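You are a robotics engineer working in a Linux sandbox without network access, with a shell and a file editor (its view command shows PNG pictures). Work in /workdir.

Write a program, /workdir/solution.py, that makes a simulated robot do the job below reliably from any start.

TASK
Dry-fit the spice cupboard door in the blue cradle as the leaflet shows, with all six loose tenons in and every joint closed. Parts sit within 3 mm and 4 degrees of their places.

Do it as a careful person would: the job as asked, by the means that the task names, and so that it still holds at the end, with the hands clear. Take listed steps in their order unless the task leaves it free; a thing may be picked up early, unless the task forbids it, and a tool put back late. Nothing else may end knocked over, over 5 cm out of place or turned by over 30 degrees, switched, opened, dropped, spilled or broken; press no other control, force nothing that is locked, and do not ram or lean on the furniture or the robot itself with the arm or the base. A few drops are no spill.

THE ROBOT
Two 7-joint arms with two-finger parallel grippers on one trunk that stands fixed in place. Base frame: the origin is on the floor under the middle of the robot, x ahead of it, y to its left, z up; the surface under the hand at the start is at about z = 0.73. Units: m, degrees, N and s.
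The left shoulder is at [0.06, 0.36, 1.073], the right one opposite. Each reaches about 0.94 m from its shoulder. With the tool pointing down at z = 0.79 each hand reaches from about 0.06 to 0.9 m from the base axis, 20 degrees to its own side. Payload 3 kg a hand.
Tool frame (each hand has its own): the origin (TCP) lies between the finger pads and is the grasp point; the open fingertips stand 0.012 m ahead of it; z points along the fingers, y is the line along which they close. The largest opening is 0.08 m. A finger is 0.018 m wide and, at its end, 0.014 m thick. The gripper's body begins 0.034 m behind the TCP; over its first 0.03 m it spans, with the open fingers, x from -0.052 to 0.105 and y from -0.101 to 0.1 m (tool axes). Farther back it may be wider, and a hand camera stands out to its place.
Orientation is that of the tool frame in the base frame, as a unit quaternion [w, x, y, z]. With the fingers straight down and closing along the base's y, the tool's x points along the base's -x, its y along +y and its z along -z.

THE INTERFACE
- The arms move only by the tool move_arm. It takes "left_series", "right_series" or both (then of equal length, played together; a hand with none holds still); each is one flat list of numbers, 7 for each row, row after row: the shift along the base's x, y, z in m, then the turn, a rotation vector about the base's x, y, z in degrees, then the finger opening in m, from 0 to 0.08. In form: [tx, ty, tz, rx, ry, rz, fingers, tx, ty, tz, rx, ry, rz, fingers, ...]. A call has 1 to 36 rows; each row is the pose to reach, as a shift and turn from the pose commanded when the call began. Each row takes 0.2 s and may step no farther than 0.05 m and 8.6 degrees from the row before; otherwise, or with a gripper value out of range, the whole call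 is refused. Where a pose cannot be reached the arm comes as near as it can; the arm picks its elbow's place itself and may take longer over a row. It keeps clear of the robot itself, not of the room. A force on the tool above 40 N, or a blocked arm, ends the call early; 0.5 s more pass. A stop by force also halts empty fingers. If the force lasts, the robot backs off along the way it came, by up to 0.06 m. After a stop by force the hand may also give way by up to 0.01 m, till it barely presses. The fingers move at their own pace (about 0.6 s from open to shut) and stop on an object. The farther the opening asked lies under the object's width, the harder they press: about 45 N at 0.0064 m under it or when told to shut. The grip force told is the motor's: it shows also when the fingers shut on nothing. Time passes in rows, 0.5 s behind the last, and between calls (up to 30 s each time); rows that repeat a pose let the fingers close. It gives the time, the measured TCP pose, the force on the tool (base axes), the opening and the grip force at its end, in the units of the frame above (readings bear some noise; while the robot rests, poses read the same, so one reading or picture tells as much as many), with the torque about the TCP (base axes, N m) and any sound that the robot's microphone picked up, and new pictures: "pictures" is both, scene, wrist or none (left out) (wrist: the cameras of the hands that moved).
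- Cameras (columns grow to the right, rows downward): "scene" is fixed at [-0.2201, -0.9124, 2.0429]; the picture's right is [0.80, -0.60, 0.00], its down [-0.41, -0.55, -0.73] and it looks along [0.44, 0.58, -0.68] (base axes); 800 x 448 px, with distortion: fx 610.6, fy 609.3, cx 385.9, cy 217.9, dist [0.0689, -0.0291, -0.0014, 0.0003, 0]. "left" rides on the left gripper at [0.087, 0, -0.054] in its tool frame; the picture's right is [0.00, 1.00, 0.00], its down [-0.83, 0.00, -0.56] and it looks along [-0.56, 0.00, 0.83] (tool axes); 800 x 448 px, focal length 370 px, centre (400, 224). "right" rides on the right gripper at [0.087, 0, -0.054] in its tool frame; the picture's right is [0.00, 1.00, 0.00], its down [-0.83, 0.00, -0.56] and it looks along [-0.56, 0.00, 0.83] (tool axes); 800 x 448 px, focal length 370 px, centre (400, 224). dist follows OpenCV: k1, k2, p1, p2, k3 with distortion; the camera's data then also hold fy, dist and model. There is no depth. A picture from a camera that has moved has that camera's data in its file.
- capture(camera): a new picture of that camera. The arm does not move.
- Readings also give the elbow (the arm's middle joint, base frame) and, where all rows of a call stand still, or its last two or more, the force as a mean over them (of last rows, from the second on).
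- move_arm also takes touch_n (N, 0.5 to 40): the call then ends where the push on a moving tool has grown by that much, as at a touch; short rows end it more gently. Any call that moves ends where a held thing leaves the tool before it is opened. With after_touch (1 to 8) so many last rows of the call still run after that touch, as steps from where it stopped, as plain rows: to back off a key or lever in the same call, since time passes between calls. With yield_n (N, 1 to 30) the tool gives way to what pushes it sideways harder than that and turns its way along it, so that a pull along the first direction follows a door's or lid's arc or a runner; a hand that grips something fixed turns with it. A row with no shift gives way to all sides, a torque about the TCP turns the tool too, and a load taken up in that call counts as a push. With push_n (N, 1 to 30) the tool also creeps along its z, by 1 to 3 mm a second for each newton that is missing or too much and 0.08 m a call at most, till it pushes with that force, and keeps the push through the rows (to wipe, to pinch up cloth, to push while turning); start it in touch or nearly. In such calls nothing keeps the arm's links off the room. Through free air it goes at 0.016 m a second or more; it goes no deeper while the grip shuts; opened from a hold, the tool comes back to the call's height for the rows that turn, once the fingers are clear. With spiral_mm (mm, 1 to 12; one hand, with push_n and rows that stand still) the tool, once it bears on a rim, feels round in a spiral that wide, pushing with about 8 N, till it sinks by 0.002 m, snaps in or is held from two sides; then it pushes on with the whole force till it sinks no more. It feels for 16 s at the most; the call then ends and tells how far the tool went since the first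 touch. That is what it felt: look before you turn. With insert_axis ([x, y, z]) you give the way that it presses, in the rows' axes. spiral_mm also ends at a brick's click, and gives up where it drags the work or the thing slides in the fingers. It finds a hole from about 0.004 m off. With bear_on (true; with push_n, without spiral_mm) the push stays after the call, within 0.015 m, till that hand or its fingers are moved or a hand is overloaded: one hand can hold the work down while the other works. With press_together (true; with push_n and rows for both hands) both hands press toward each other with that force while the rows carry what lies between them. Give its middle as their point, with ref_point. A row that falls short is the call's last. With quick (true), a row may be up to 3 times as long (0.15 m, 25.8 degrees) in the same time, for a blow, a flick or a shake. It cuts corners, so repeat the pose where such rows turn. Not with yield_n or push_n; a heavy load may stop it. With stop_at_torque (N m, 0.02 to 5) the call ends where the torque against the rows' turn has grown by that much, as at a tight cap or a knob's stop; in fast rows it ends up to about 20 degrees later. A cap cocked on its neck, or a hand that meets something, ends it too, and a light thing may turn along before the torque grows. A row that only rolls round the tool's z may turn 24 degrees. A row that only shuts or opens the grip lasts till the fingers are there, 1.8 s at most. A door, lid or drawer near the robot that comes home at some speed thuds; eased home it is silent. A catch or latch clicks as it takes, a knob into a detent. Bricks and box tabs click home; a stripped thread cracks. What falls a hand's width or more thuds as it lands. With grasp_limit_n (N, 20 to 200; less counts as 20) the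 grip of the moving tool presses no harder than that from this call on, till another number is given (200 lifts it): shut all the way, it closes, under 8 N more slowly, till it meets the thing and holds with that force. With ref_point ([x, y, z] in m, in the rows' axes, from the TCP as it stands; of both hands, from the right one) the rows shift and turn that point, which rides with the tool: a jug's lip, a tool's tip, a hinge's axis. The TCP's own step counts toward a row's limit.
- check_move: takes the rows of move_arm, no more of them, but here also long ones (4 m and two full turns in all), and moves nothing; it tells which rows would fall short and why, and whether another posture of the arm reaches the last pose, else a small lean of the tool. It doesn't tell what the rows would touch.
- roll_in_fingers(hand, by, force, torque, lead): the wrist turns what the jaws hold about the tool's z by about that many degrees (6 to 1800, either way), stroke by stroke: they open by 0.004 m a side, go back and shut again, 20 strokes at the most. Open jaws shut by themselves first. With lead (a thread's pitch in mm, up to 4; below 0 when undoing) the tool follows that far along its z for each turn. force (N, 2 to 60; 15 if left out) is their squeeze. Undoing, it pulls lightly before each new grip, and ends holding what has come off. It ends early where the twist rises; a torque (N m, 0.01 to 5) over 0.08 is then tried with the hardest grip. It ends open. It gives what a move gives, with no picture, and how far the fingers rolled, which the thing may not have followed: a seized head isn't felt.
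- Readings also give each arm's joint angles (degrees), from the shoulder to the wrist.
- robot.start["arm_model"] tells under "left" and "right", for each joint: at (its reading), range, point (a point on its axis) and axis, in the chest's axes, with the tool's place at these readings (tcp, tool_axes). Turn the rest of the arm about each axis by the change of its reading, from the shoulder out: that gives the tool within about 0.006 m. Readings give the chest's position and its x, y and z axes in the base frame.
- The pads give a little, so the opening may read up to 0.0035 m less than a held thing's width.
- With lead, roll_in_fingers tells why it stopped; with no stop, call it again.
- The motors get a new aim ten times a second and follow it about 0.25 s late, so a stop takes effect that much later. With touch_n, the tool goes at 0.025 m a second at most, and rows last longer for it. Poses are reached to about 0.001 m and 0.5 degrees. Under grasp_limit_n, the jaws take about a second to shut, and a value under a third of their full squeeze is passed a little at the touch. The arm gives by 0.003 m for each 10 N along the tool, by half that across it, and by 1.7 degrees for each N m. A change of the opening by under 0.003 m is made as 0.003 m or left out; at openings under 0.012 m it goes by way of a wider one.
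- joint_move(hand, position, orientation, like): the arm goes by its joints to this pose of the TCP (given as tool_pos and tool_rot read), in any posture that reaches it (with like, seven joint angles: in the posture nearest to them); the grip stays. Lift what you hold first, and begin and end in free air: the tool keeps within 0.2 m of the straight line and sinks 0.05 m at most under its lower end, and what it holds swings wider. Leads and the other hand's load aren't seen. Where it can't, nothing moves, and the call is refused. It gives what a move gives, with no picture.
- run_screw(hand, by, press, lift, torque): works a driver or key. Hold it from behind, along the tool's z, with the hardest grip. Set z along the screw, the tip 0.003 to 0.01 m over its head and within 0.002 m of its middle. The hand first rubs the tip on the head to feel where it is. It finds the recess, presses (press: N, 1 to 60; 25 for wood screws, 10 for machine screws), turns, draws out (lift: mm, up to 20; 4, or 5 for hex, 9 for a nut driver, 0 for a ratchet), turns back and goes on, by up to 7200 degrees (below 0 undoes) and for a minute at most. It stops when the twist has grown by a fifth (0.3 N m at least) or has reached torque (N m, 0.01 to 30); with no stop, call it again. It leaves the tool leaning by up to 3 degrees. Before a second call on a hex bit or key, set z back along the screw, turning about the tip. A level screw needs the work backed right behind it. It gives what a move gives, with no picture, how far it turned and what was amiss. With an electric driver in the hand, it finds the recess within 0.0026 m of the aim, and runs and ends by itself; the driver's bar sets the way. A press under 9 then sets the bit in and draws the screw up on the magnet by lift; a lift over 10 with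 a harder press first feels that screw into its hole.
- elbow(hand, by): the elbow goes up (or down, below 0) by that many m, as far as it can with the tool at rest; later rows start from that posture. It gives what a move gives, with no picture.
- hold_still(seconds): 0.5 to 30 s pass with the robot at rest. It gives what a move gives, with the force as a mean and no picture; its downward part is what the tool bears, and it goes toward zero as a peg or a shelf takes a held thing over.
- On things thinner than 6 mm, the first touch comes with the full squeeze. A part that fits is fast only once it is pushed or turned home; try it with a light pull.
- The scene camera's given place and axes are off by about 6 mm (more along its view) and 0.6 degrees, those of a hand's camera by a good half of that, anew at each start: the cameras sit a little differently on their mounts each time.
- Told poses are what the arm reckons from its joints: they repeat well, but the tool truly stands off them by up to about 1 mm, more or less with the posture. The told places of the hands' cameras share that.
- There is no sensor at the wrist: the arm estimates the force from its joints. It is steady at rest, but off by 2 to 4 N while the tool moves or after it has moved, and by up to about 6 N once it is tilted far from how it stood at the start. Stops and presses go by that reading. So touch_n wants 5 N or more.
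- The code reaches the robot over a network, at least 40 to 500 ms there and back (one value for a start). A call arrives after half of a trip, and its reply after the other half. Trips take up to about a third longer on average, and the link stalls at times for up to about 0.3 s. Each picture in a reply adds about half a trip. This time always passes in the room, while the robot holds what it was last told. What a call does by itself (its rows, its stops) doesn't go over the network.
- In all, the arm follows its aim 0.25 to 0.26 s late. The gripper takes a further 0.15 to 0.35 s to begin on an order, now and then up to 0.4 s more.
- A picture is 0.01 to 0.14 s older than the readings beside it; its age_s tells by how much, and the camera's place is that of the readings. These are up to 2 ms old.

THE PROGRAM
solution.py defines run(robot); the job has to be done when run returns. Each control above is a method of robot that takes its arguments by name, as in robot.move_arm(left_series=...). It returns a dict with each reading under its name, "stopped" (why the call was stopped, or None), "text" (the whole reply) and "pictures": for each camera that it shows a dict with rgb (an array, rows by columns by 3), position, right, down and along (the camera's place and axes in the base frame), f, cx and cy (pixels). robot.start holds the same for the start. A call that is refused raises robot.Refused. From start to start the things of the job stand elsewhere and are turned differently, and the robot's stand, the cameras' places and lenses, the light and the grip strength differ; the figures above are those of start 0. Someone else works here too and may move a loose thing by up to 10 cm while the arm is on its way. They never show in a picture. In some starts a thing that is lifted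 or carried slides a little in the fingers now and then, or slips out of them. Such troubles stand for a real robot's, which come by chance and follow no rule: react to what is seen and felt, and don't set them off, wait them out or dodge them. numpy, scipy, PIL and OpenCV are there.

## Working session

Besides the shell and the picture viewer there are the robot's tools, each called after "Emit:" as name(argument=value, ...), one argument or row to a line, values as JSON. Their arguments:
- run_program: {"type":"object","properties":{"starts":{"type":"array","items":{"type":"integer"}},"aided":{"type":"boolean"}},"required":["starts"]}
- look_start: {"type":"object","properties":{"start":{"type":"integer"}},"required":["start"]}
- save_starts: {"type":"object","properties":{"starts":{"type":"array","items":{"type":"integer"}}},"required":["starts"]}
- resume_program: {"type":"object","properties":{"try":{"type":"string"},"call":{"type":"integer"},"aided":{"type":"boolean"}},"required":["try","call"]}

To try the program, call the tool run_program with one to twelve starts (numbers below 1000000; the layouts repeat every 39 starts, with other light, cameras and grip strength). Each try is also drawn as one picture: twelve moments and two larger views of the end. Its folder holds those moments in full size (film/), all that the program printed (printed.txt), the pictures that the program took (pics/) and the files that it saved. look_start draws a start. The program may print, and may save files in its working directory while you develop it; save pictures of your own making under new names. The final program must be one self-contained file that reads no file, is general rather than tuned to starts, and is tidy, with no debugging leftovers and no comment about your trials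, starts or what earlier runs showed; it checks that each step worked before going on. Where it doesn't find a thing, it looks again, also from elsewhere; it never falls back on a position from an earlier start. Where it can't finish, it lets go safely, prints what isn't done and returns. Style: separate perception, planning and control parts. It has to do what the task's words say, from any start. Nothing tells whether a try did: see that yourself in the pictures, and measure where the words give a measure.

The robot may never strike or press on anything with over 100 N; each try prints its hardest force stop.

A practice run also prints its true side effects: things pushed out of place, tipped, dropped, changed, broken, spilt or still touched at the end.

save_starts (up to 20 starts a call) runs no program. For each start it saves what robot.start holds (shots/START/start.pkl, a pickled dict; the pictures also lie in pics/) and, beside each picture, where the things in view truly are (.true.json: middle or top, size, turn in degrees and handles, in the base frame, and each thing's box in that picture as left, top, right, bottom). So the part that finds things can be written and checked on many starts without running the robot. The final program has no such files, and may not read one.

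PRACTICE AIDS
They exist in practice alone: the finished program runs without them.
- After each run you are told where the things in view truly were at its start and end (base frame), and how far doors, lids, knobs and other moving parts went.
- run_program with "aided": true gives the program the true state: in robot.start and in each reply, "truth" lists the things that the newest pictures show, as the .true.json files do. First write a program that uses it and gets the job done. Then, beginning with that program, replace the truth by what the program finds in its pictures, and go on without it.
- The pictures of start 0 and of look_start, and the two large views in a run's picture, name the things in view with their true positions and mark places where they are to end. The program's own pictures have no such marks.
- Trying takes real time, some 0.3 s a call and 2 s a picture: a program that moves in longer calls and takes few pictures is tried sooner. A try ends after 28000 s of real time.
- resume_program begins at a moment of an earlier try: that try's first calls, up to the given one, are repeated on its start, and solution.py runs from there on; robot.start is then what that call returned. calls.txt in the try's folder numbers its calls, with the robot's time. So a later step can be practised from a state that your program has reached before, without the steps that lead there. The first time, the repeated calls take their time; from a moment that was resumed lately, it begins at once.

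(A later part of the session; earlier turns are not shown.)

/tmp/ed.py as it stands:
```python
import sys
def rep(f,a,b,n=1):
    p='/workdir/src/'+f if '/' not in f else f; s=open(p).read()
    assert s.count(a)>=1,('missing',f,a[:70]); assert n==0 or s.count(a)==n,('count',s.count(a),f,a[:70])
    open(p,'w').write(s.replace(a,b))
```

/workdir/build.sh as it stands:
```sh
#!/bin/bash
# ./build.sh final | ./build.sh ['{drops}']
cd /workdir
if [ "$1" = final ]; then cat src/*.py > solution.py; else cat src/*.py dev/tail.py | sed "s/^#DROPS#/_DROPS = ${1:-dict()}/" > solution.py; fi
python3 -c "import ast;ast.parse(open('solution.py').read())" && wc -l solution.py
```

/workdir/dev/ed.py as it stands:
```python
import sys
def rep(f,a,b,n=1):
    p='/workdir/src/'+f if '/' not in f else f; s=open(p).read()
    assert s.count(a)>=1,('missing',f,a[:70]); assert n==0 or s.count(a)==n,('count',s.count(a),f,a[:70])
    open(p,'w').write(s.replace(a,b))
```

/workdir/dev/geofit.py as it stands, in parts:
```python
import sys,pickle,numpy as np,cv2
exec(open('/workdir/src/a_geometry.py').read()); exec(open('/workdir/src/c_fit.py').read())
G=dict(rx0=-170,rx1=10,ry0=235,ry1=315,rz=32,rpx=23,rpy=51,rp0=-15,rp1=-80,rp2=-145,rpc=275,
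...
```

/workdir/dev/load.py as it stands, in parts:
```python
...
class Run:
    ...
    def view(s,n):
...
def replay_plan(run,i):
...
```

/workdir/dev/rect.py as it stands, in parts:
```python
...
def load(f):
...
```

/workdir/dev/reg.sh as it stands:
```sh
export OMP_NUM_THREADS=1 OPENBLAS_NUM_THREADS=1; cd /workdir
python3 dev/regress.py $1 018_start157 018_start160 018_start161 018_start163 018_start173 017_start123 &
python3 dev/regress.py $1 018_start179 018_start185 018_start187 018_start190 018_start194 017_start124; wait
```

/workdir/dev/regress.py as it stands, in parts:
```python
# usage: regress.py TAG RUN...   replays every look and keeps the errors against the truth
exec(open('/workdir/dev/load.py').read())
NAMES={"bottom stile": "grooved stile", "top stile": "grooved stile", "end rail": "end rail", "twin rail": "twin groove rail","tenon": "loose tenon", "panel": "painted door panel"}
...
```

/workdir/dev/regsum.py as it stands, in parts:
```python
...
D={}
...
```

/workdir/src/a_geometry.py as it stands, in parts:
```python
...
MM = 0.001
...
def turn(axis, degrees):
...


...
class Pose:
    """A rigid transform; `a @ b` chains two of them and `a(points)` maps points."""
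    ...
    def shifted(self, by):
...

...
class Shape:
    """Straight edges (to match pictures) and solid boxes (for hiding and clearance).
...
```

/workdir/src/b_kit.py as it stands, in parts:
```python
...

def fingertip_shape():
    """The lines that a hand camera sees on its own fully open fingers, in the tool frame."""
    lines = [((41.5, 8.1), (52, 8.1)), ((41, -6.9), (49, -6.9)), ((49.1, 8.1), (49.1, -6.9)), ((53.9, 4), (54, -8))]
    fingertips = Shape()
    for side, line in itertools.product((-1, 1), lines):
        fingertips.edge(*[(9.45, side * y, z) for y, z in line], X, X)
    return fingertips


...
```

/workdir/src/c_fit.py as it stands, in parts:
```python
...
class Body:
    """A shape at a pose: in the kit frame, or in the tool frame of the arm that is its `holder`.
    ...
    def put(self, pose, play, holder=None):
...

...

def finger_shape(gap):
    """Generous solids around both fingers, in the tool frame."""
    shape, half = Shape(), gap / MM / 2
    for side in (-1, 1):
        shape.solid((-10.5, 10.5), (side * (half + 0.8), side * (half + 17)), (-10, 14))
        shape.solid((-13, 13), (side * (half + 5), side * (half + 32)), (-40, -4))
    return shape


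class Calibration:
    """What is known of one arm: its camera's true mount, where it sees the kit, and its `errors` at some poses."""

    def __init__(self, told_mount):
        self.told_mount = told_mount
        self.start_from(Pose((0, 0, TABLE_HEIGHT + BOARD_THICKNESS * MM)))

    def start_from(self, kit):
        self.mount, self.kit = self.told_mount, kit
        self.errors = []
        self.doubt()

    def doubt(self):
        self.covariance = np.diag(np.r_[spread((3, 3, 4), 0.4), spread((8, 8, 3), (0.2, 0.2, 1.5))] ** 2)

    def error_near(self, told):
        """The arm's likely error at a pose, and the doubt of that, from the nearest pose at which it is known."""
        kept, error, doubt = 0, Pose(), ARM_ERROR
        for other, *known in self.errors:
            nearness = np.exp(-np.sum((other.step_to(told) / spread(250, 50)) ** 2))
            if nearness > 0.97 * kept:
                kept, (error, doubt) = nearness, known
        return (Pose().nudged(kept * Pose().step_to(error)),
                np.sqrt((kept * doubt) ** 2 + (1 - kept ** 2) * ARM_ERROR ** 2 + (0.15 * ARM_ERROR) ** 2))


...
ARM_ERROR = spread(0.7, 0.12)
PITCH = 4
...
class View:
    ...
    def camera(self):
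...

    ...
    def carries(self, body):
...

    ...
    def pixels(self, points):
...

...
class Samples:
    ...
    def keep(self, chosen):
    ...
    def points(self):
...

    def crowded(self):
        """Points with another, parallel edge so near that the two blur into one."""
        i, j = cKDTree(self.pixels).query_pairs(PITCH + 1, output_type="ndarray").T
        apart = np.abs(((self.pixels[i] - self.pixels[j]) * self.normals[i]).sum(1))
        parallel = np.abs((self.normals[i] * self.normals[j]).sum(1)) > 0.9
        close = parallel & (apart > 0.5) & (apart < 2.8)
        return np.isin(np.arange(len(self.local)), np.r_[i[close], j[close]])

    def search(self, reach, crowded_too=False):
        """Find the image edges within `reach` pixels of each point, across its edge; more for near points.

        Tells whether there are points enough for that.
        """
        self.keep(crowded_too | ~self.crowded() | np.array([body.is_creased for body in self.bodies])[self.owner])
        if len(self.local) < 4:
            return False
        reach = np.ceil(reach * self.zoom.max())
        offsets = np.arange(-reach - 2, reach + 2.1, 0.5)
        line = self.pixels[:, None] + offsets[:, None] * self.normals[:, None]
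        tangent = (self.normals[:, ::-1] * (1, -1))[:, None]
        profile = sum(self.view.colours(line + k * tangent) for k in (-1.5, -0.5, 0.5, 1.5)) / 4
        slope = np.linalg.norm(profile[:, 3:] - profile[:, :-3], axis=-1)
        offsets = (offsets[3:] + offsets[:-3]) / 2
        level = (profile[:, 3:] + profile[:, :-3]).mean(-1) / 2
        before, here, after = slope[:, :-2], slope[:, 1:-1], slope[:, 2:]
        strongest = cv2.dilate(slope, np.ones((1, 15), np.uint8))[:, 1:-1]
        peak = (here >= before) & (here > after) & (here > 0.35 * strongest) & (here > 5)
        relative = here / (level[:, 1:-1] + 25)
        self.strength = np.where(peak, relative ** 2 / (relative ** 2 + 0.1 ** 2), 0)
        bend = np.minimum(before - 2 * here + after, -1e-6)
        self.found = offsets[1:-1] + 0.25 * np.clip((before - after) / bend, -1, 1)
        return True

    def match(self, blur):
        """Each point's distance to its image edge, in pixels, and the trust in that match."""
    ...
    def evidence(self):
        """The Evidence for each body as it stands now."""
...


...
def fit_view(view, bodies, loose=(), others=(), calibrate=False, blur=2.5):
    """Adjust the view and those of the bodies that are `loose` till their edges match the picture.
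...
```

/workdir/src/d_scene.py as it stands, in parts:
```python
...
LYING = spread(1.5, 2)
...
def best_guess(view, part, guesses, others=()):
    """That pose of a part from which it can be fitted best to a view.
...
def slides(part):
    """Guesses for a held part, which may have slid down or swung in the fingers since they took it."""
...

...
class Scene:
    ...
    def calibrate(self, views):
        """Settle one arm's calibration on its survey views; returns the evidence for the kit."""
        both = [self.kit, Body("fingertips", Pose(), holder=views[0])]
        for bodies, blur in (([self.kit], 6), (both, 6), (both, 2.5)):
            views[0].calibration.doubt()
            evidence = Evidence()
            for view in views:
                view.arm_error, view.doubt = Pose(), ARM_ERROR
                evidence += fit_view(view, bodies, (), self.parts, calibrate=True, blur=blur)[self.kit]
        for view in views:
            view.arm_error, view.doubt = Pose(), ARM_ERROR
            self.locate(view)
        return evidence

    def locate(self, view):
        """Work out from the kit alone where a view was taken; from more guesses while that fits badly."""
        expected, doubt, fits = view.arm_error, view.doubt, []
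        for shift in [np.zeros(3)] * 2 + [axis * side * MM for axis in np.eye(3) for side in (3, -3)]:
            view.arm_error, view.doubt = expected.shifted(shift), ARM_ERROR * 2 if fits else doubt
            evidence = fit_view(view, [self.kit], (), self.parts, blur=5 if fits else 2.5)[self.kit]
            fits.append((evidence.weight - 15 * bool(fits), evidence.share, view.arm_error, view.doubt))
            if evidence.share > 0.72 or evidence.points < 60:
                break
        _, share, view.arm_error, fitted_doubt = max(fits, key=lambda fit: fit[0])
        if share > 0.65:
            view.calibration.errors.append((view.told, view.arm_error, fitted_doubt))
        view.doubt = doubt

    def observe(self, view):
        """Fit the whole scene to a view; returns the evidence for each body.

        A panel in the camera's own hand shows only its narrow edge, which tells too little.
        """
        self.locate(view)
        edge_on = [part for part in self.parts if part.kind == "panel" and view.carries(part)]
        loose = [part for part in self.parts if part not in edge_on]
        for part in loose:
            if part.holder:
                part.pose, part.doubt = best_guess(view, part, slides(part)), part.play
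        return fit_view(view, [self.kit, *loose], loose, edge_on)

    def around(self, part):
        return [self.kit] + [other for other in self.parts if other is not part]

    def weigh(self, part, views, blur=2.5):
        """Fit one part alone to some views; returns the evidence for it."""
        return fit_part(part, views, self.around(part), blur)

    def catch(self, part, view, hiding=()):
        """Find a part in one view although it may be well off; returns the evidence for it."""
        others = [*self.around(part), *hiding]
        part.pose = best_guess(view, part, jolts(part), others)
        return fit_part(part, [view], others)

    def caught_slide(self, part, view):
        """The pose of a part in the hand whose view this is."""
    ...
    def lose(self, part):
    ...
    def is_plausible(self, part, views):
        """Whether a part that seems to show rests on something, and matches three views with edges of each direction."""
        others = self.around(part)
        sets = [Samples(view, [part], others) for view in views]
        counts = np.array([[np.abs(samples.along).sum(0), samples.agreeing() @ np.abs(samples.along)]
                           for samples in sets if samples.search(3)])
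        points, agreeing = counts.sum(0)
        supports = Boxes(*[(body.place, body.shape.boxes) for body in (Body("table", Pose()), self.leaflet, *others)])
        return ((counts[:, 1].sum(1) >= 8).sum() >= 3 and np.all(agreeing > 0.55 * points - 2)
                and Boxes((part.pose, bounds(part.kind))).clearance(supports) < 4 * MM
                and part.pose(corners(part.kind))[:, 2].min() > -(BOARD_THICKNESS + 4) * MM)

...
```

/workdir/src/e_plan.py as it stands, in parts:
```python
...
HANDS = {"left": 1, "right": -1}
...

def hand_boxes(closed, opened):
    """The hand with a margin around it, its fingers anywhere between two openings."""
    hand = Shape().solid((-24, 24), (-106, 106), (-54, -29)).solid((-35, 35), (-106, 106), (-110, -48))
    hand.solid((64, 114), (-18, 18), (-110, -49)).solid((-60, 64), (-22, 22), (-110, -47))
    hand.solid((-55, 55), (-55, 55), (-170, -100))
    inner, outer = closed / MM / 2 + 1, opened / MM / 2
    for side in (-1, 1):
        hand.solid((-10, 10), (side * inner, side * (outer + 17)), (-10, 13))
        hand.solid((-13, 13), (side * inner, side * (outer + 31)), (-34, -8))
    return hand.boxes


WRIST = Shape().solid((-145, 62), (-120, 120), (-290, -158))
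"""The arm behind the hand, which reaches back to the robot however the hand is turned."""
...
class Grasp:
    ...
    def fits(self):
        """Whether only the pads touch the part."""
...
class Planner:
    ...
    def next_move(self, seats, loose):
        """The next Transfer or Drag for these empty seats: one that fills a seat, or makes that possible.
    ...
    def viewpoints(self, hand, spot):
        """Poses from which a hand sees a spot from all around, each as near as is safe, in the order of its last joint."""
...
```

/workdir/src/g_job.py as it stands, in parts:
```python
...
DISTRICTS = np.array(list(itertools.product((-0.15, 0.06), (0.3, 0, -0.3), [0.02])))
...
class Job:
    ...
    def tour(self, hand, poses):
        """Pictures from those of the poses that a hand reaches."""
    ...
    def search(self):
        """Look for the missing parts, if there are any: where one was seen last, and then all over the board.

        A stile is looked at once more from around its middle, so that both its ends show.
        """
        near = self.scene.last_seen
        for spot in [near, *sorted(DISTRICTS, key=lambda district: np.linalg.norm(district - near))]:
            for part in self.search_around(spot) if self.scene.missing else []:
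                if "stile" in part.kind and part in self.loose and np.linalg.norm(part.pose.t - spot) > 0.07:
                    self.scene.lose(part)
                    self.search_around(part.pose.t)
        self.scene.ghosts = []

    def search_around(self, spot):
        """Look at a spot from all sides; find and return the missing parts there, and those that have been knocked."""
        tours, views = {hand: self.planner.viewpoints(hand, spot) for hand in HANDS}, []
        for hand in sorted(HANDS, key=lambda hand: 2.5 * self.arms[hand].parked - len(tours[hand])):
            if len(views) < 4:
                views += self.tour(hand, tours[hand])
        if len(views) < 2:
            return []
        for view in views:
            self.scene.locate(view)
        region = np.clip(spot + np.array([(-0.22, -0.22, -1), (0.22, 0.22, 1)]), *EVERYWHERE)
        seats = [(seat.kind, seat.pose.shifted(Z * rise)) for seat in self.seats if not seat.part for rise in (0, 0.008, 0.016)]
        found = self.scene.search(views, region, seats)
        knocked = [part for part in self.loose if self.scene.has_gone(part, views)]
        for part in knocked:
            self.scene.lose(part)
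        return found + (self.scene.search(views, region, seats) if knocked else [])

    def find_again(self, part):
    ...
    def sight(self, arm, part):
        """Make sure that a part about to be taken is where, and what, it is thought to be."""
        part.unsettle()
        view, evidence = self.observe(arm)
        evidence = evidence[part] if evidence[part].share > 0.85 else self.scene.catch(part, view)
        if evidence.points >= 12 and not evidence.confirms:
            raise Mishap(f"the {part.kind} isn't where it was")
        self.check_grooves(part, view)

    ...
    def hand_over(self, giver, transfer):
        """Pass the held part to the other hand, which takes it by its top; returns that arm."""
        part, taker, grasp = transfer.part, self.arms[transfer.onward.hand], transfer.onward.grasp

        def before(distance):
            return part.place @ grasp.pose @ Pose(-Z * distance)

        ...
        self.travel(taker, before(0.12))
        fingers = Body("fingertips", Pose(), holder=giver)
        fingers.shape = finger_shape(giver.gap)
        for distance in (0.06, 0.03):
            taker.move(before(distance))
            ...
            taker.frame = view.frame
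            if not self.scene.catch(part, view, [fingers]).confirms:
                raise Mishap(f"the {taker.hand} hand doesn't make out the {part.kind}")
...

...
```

```bash
cd /workdir; cp -r src dev/src_v2; cat > dev/t2.py <<'E'
exec(open('/workdir/dev/ed.py').read())
rep('c_fit.py','''    def crowded(self):
        """Points with another, parallel edge so near that the two blur into one."""
        i, j = cKDTree(self.pixels).query_pairs(PITCH + 1, output_type="ndarray").T
        apart = np.abs(((self.pixels[i] - self.pixels[j]) * self.normals[i]).sum(1))
        parallel = np.abs((self.normals[i] * self.normals[j]).sum(1)) > 0.9
        close = parallel & (apart > 0.5) & (apart < 2.8)
        return np.isin(np.arange(len(self.local)), np.r_[i[close], j[close]])

    def search(self, reach, crowded_too=False):
        """Find the image edges within `reach` pixels of each point, across its edge; more for near points.

        Tells whether there are points enough for that.
        """
        self.keep(crowded_too | ~self.crowded() | np.array([body.is_creased for body in self.bodies])[self.owner])
        if len(self.local) < 4:
''','''    def room(self):
        """How many pixels each point has to the next parallel edge: against its normal, and along it."""
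        pairs = cKDTree(self.pixels).query_pairs(2.5 * PITCH, output_type="ndarray")
        i, j = np.r_[pairs, pairs[:, ::-1]].T
        between = self.pixels[j] - self.pixels[i]
        across = (between * self.normals[i]).sum(1)
        beside = (between ** 2).sum(1) - across ** 2 < PITCH ** 2
        rival = beside & (np.abs(across) > 0.5) & (np.abs((self.normals[i] * self.normals[j]).sum(1)) > 0.9)
        room = np.full((len(self.pixels), 2), np.inf)
        np.minimum.at(room, (i[rival], np.int32(across[rival] > 0)), np.abs(across[rival]))
        return room

    def search(self, reach, crowded_too=False):
        """Find the image edges within `reach` pixels of each point, across its edge; more for near points.

        Edges so crowded that they blur into one are left out, and an image edge counts mainly
        for the edge that is nearest to it. Tells whether there are points enough.
        """
        room = self.room()
        kept = crowded_too | (room.min(1) > 2.8) | np.array([body.is_creased for body in self.bodies])[self.owner]
        self.keep(kept)
        if len(self.local) < 4:
''')
rep('c_fit.py','''        self.found = offsets[1:-1] + 0.25 * np.clip((before - after) / bend, -1, 1)
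''','''        self.found = offsets[1:-1] + 0.25 * np.clip((before - after) / bend, -1, 1)
        limits = np.maximum(room[kept] / 2, 1.4)
        self.strength[(self.found < -limits[:, :1]) | (self.found > limits[:, 1:])] *= 0.15
''')
E
python3 dev/t2.py; bash dev/reg.sh vor; python3 dev/regsum.py base vor
```

```text
arm                base  n 930 rms [0.45 0.53 0.81] share 0.867 bad 8 160:213 160:259 161:378 173:279 173:331 173:355
arm                vor   n 930 rms [0.45 0.53 0.81] share 0.868 bad 8 160:213 160:259 161:378 173:279 173:331 173:355
bottom stile       base  n 163 rms [0.45 0.42 0.77] share 0.962 bad 0 
bottom stile       vor   n 161 rms [0.45 0.42 0.77] share 0.958 bad 0 
bottom stile own   base  n  24 rms [0.41 1.02 1.  ] share 0.999 bad 2 161:39 190:39
bottom stile own   vor   n  24 rms [0.41 1.03 1.  ] share 0.999 bad 2 161:39 190:39
end rail           base  n 123 rms [0.44 0.39 1.  ] share 0.962 bad 0 
end rail           vor   n 123 rms [0.44 0.39 1.  ] share 0.962 bad 0 
end rail own       base  n  52 rms [0.56 0.5  0.88] share 0.985 bad 0 
end rail own       vor   n  52 rms [0.56 0.51 0.88] share 0.985 bad 0 
panel              base  n  63 rms [0.64 1.09 0.44] share 0.909 bad 3 173:275 179:280 194:250
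panel              vor   n  63 rms [0.64 1.09 0.44] share 0.910 bad 2 173:275 194:250
panel watched      base  n  83 rms [0.71 0.58 0.88] share 0.702 bad 0 
panel watched      vor   n  83 rms [0.74 0.65 0.9 ] share 0.706 bad 0 
tenon              base  n 173 rms [0.37 0.48 0.19] share 0.893 bad 1 187:255
tenon              vor   n 176 rms [0.37 0.49 0.18] share 0.889 bad 1 187:255
tenon own          base  n 140 rms [0.46 0.63 1.01] share 0.931 bad 0 
tenon own          vor   n 140 rms [0.45 0.62 1.01] share 0.931 bad 0 
top stile          base  n  31 rms [0.44 0.24 1.08] share 0.998 bad 0 
top stile          vor   n  31 rms [0.4  0.24 1.08] share 0.998 bad 0 
top stile own      base  n  29 rms [0.51 0.99 2.74] share 0.998 bad 3 161:387 190:436 190:440
top stile own      vor   n  29 rms [0.53 0.99 2.77] share 0.992 bad 3 161:387 190:436 190:440
top stile watched  base  n  29 rms [0.7  1.79 2.11] share 0.791 bad 8 190:414 190:417 190:421 190:425 190:429 190:433
top stile watched  vor   n  29 rms [0.62 0.88 2.14] share 0.788 bad 1 190:441
twin rail          base  n  84 rms [0.47 0.46 1.09] share 0.951 bad 0 
twin rail          vor   n  84 rms [0.47 0.46 1.09] share 0.951 bad 0 
twin rail own      base  n  32 rms [0.54 0.5  1.16] share 0.977 bad 0 
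twin rail own      vor   n  32 rms [0.52 0.5  1.17] share 0.974 bad 0 
```

```bash
cd /workdir; cat > dev/t2.py <<'E'
exec(open('/workdir/dev/ed.py').read())
import re
s=open('/workdir/src/e_plan.py').read()
a=s.index('def hand_boxes(closed'); b=s.index('WRIST = Shape()')
block=s[a:b]; open('/workdir/src/e_plan.py','w').write(s[:a]+s[b:])
block=block.replace('def hand_boxes','def hand_shape').replace('return hand.boxes','return hand')
s=open('/workdir/src/c_fit.py').read()
a=s.index('def finger_shape(gap)'); b=s.index('class Calibration:')
fingers=s[a:b]; open('/workdir/src/c_fit.py','w').write(s[:a]+'''def hand_of(arm):
    """An arm's hand as a body, which hides things from the other hand's camera."""
    hand = Body("fingertips", Pose(), holder=arm)
    hand.shape = hand_shape(arm.gap, arm.gap)
    return hand


'''+s[b:])
rep('b_kit.py','def fingertip_shape():',block+fingers+'def fingertip_shape():')
s=open('/workdir/src/e_plan.py').read()
s=re.sub(r'hand_boxes\(([^()]*)\)',r'hand_shape(\1).boxes',s); open('/workdir/src/e_plan.py','w').write(s)
rep('g_job.py','''        fingers = Body("fingertips", Pose(), holder=giver)
        fingers.shape = finger_shape(giver.gap)
''','')
rep('g_job.py','self.scene.catch(part, view, [fingers])','self.scene.catch(part, view)')
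rep('d_scene.py','''    def catch(self, part, view, hiding=()):
        """Find a part in one view although it may be well off; returns the evidence for it."""
        others = [*self.around(part), *hiding]
''','''    def catch(self, part, view):
        """Find a part in one view although it may be well off; returns the evidence for it."""
        others = self.around(part) + self.other_hand(view)
''')
rep('d_scene.py','''            evidence = fit_view(view, [self.kit], (), self.parts, blur=5 if fits else 2.5)[self.kit]
            fits.append((evidence.weight - 15 * bool(fits), evidence.share, view.arm_error, view.doubt))
''','''            evidence = fit_view(view, [self.kit], (), hiding, blur=5 if fits else 2.5)[self.kit]
            unlikeliness = 15 * bool(fits) + np.sum((view.arm_error.t / ARM_ERROR[:3]) ** 2)
            fits.append((evidence.weight - unlikeliness, evidence.share, view.arm_error, view.doubt))
''')
rep('d_scene.py','''        expected, doubt, fits = view.arm_error, view.doubt, []
''','''        expected, doubt, hiding, fits = view.arm_error, view.doubt, self.parts + self.other_hand(view), []
''')
rep('d_scene.py','''        self.locate(view)
        edge_on = [part for part in self.parts if part.kind == "panel" and view.carries(part)]
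        loose = [part for part in self.parts if part not in edge_on]
        for part in loose:
            if part.holder:
                part.pose, part.doubt = best_guess(view, part, slides(part)), part.play
        return fit_view(view, [self.kit, *loose], loose, edge_on)

    def around(self, part):
''','''        edge_on = [part for part in self.parts if part.kind == "panel" and view.carries(part)]
        loose, hand = [part for part in self.parts if part not in edge_on], self.other_hand(view)
        for part in filter(view.carries, loose):
            part.pose, part.doubt = self.caught_slide(part, view), part.play
        self.locate(view)
        for part in loose:
            if part.holder and not view.carries(part):
                part.pose, part.doubt = best_guess(view, part, slides(part), hand), part.play
        return fit_view(view, [self.kit, *loose], loose, edge_on + hand)

    def other_hand(self, view):
        """The hand that a view doesn't belong to, in a list, if it holds a part."""
        return [hand_of(part.holder) for part in self.parts if part.holder and not view.carries(part)]

    def around(self, part):
''')
E
python3 dev/t2.py; grep -n "hand_boxes\|hand_shape" src/*.py dev/*.py | cut -c1-170; bash dev/reg.sh hand; python3 dev/regsum.py vor hand
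```

```text
src/b_kit.py:83:def hand_shape(closed, opened):
src/c_fit.py:37:    hand.shape = hand_shape(arm.gap, arm.gap)
src/e_plan.py:91:    boxes, groups = hand_shape(closed, opened).boxes, []
src/e_plan.py:134:        hands = [(pose, hand_shape(gap, gap).boxes) for pose, gap in ((self.pose, self.width), (self.approach, self.span))]
src/e_plan.py:208:        return Boxes((grasp.pose @ Pose(-Z * back), hand_shape(grasp.width, opening).boxes))
dev/exp_hand.py:14:        print("##", name, "camera dirs", gA.R[:, 0], gB.R[:, 0], "clearance", Boxes((gA, hand_boxes(oA, oA)[:6])).clearance(Boxes((gB, hand_boxes(oB, o
dev/t2.py:4:a=s.index('def hand_boxes(closed'); b=s.index('WRIST = Shape()')
dev/t2.py:6:block=block.replace('def hand_boxes','def hand_shape').replace('return hand.boxes','return hand')
dev/t2.py:12:    hand.shape = hand_shape(arm.gap, arm.gap)
dev/t2.py:19:s=re.sub(r'hand_boxes\(([^()]*)\)',r'hand_shape(\1).boxes',s); open('/workdir/src/e_plan.py','w').write(s)
dev/watchtest.py:14:                c=min(Boxes((home.shifted(Z*z),hand_boxes(0,0.04))).clearance(Boxes((W,hand_boxes(0,0.08)))) for z in (0,t.seat.depth/2,t.seat.depth+H
arm                vor   n 930 rms [0.45 0.53 0.81] share 0.868 bad 8 160:213 160:259 161:378 173:279 173:331 173:355
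arm                hand  n 930 rms [0.46 0.52 0.7 ] share 0.867 bad 6 160:213 160:259 161:378 173:279 173:331 173:355
bottom stile       vor   n 161 rms [0.45 0.42 0.77] share 0.958 bad 0 
bottom stile       hand  n 161 rms [0.45 0.42 0.77] share 0.959 bad 0 
bottom stile own   vor   n  24 rms [0.41 1.03 1.  ] share 0.999 bad 2 161:39 190:39
bottom stile own   hand  n  24 rms [0.41 1.15 1.03] share 0.999 bad 2 161:39 190:39
end rail           vor   n 123 rms [0.44 0.39 1.  ] share 0.962 bad 0 
end rail           hand  n 123 rms [0.44 0.39 1.  ] share 0.962 bad 0 
end rail own       vor   n  52 rms [0.56 0.51 0.88] share 0.985 bad 0 
end rail own       hand  n  52 rms [0.56 0.5  0.88] share 0.985 bad 0 
panel              vor   n  63 rms [0.64 1.09 0.44] share 0.910 bad 2 173:275 194:250
panel              hand  n  63 rms [0.64 1.09 0.44] share 0.910 bad 2 173:275 194:250
panel watched      vor   n  83 rms [0.74 0.65 0.9 ] share 0.706 bad 0 
panel watched      hand  n  83 rms [0.76 0.65 0.99] share 0.755 bad 0 
tenon              vor   n 176 rms [0.37 0.49 0.18] share 0.889 bad 1 187:255
tenon              hand  n 176 rms [0.37 0.49 0.18] share 0.889 bad 1 187:255
tenon own          vor   n 140 rms [0.45 0.62 1.01] share 0.931 bad 0 
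tenon own          hand  n 140 rms [0.45 0.56 1.02] share 0.939 bad 0 
top stile          vor   n  31 rms [0.4  0.24 1.08] share 0.998 bad 0 
top stile          hand  n  31 rms [0.4  0.24 1.08] share 0.998 bad 0 
top stile own      vor   n  29 rms [0.53 0.99 2.77] share 0.992 bad 3 161:387 190:436 190:440
top stile own      hand  n  29 rms [0.39 0.9  1.69] share 1.000 bad 1 161:387
top stile watched  vor   n  29 rms [0.62 0.88 2.14] share 0.788 bad 1 190:441
top stile watched  hand  n  29 rms [0.51 0.84 2.  ] share 0.938 bad 1 190:441
twin rail          vor   n  84 rms [0.47 0.46 1.09] share 0.951 bad 0 
twin rail          hand  n  84 rms [0.47 0.46 1.09] share 0.951 bad 0 
twin rail own      vor   n  32 rms [0.52 0.5  1.17] share 0.974 bad 0 
twin rail own      hand  n  32 rms [0.52 0.5  1.16] share 0.973 bad 0 
```

```bash
cd /workdir; cat > dev/t2.py <<'E'
exec(open('/workdir/dev/ed.py').read())
rep('g_job.py','''        for spot in [near, *sorted(DISTRICTS, key=lambda district: np.linalg.norm(district - near))]:
            for part in self.search_around(spot) if self.scene.missing else []:
                if "stile" in part.kind and part in self.loose and np.linalg.norm(part.pose.t - spot) > 0.07:
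                    self.scene.lose(part)
                    self.search_around(part.pose.t)
        self.scene.ghosts = []

    def search_around(self, spot):
        """Look at a spot from all sides; find and return the missing parts there, and those that have been knocked."""
        tours, views = {hand: self.planner.viewpoints(hand, spot) for hand in HANDS}, []
        for hand in sorted(HANDS, key=lambda hand: 2.5 * self.arms[hand].parked - len(tours[hand])):
            if len(views) < 4:
                views += self.tour(hand, tours[hand])
        if len(views) < 2:
            return []
        for view in views:
            self.scene.locate(view)
        region''','''        for spot in [near, *sorted(DISTRICTS, key=lambda district: np.linalg.norm(district - near))]:
            views = self.look_around(spot) if self.scene.missing else []
            for part in self.find_near(spot, views) if len(views) > 2 else []:
                if "stile" in part.kind and np.linalg.norm(part.pose.t - spot) > 0.07:
                    more = self.look_around(part.pose.t)
                    self.scene.lose(part)
                    self.find_near(part.pose.t, views + more)
        self.scene.ghosts = []

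    def look_around(self, spot):
        """Views of a spot from all sides."""
        tours, views = {hand: self.planner.viewpoints(hand, spot) for hand in HANDS}, []
        for hand in sorted(HANDS, key=lambda hand: 2.5 * self.arms[hand].parked - len(tours[hand])):
            if len(views) < 4:
                views += self.tour(hand, tours[hand])
        for view in views:
            self.scene.locate(view)
        return views

    def find_near(self, spot, views):
        """Find and return the missing parts near a spot, and those that have been knocked there."""
        region''')
rep('g_job.py','''        return found + (self.scene.search(views, region, seats) if knocked else [])
''','''        found += self.scene.search(views, region, seats) if knocked else []
        return [part for part in found if part in self.scene.parts]
''')
rep('d_scene.py','''        """Whether a part that seems to show rests on something, and matches three views with edges of each direction."""
''','''        """Whether a part that seems to show rests on something and matches three views, in two directions at least."""
''')
rep('d_scene.py','''        return ((counts[:, 1].sum(1) >= 8).sum() >= 3 and np.all(agreeing > 0.55 * points - 2)
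''','''        return ((counts[:, 1].sum(1) >= 8).sum() >= 3 and (agreeing >= 6).sum() >= 2
                and np.all(agreeing > 0.55 * points - 2)
''')
E
python3 dev/t2.py; export OMP_NUM_THREADS=1 OPENBLAS_NUM_THREADS=1; cat dev/falltest.py | cut -c1-220; cat > dev/t1.py <<'E'
exec(open('/workdir/dev/load.py').read())
r=Run('018_start190')
sc,pl,seats,loose=replay_plan(r,[i for i,p in enumerate(r.log['plans']) if p['call']<410][-1])
print([s.name for s in seats],[p.kind for p in loose], pl.calibrations['left'].kit.t)
for dx in (0,-0.1):
  for h in HANDS: pl.calibrations[h].kit=pl.calibrations[h].kit.shifted(X*dx)
  for x in (104,75):
    loose[0].put(Pose((x*MM,0,0.01),turn(Z,90)@turn(X,90)),LYING)
    t=time.time(); m=pl.next_move(seats,loose); print(dx,x,type(m).__name__,getattr(m,'shift',None),getattr(getattr(m,'seat',None),'name',None),time.time()-t)
E
python3 dev/t1.py
```

```text
__name__='x'
exec(open('/workdir/dev/plantest.py').read())
kind=sys.argv[1]; N=int(sys.argv[2]); res=[]
def case(i):
    rng=np.random.default_rng(i)
    s=int(rng.integers(39)); org,sc,pl=layout(s); loose=list(sc.parts); steps=leaflet_steps()
    upto={'tenon':[1,4][i%2],'rail':2,'stile':[0,5][i%2],'panel':3}[kind]
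    for step in steps[:upto]:
        for seat in step:
            p=[p for p in loose if p.kind==seat.kind][0]; loose.remove(p); seat.part=p; p.put(seat.pose,SEATED[p.kind])
    seats=steps[upto]; part=[p for p in loose if p.kind==seats[0].kind][0]; a,b=part.pose.t,seats[int(rng.integers(len(seats)))].pose.t
    face=int(rng.random()<0.8) if 'stile' not in kind else 1
    att=turn(X,90*rng.choice([-1,1])) if face else turn(Y,90*rng.choice([-1,1]))
    around=pl.around(part)
    while True:
        c=a+(b-a)*rng.random()*0.8+rng.normal(size=3)*0.04; R=turn(Z,rng.random()*360 if 'stile' not in kind else 0)@(att if 'stile' not in kind else turn(Z,90+rng.normal()*8)@att)
        h=np.abs(R[2])@SIZES[part.kind]/2
        for z in (0,18,19,28,32,12,None):
            if z is None: break
            pose=Pose((c[0],c[1],z*MM+h+1e-4),R)
            if Boxes((pose,bounds(part.kind))).clearance(around)>0 and (Boxes((pose.shifted(-Z*MM),bounds(part.kind)*(0.3+0.7*np.abs(R[2])))).clearance(around)<0 or (z==18 and 'stile' in kind and -0.21<c[0]<-0.1)): break
        if z is not None and -0.245<c[0]<0.12: break
    part.put(pose,LYING); return s,org,sc,pl,part,seats,loose,face
if N>0:
  for i in range(N):
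    s,org,sc,pl,part,seats,loose,face=case(i); t0=time.time(); how='-'
    for name,f in (('R',lambda:pl.righting(part,seats,loose)),('L',lambda:pl.lay_open(part,seats,loose,low_grasps(part))),('A',lambda:pl.lay_open(part,seats,loose,askew_grasps(part))),('D',lambda:pl.drag(part)),('M',lamb
        t=f()
        if t: how=name; break
    res.append(how)
    if how in 'DM-': print(i,s,org[:2],'face',face,(part.pose.t*1000).round(),round(part.pose.yaw),how,getattr(t,'shift',0)*1000 if t else (len(pl.lifts(part,low_grasps(part))),len(pl.lifts(part,askew_grasps(part)))),'%.
  print(kind,''.join(res))
['top stile'] ['top stile'] [ 0.79 -0.04  0.74]
0 104 NoneType None None 12.355604648590088
0 75 NoneType None None 12.390026092529297
-0.1 104 NoneType None None 17.124289751052856
-0.1 75 NoneType None None 18.78090476989746
```

```bash
cd /workdir; ./build.sh
```

```text
2588 solution.py
```

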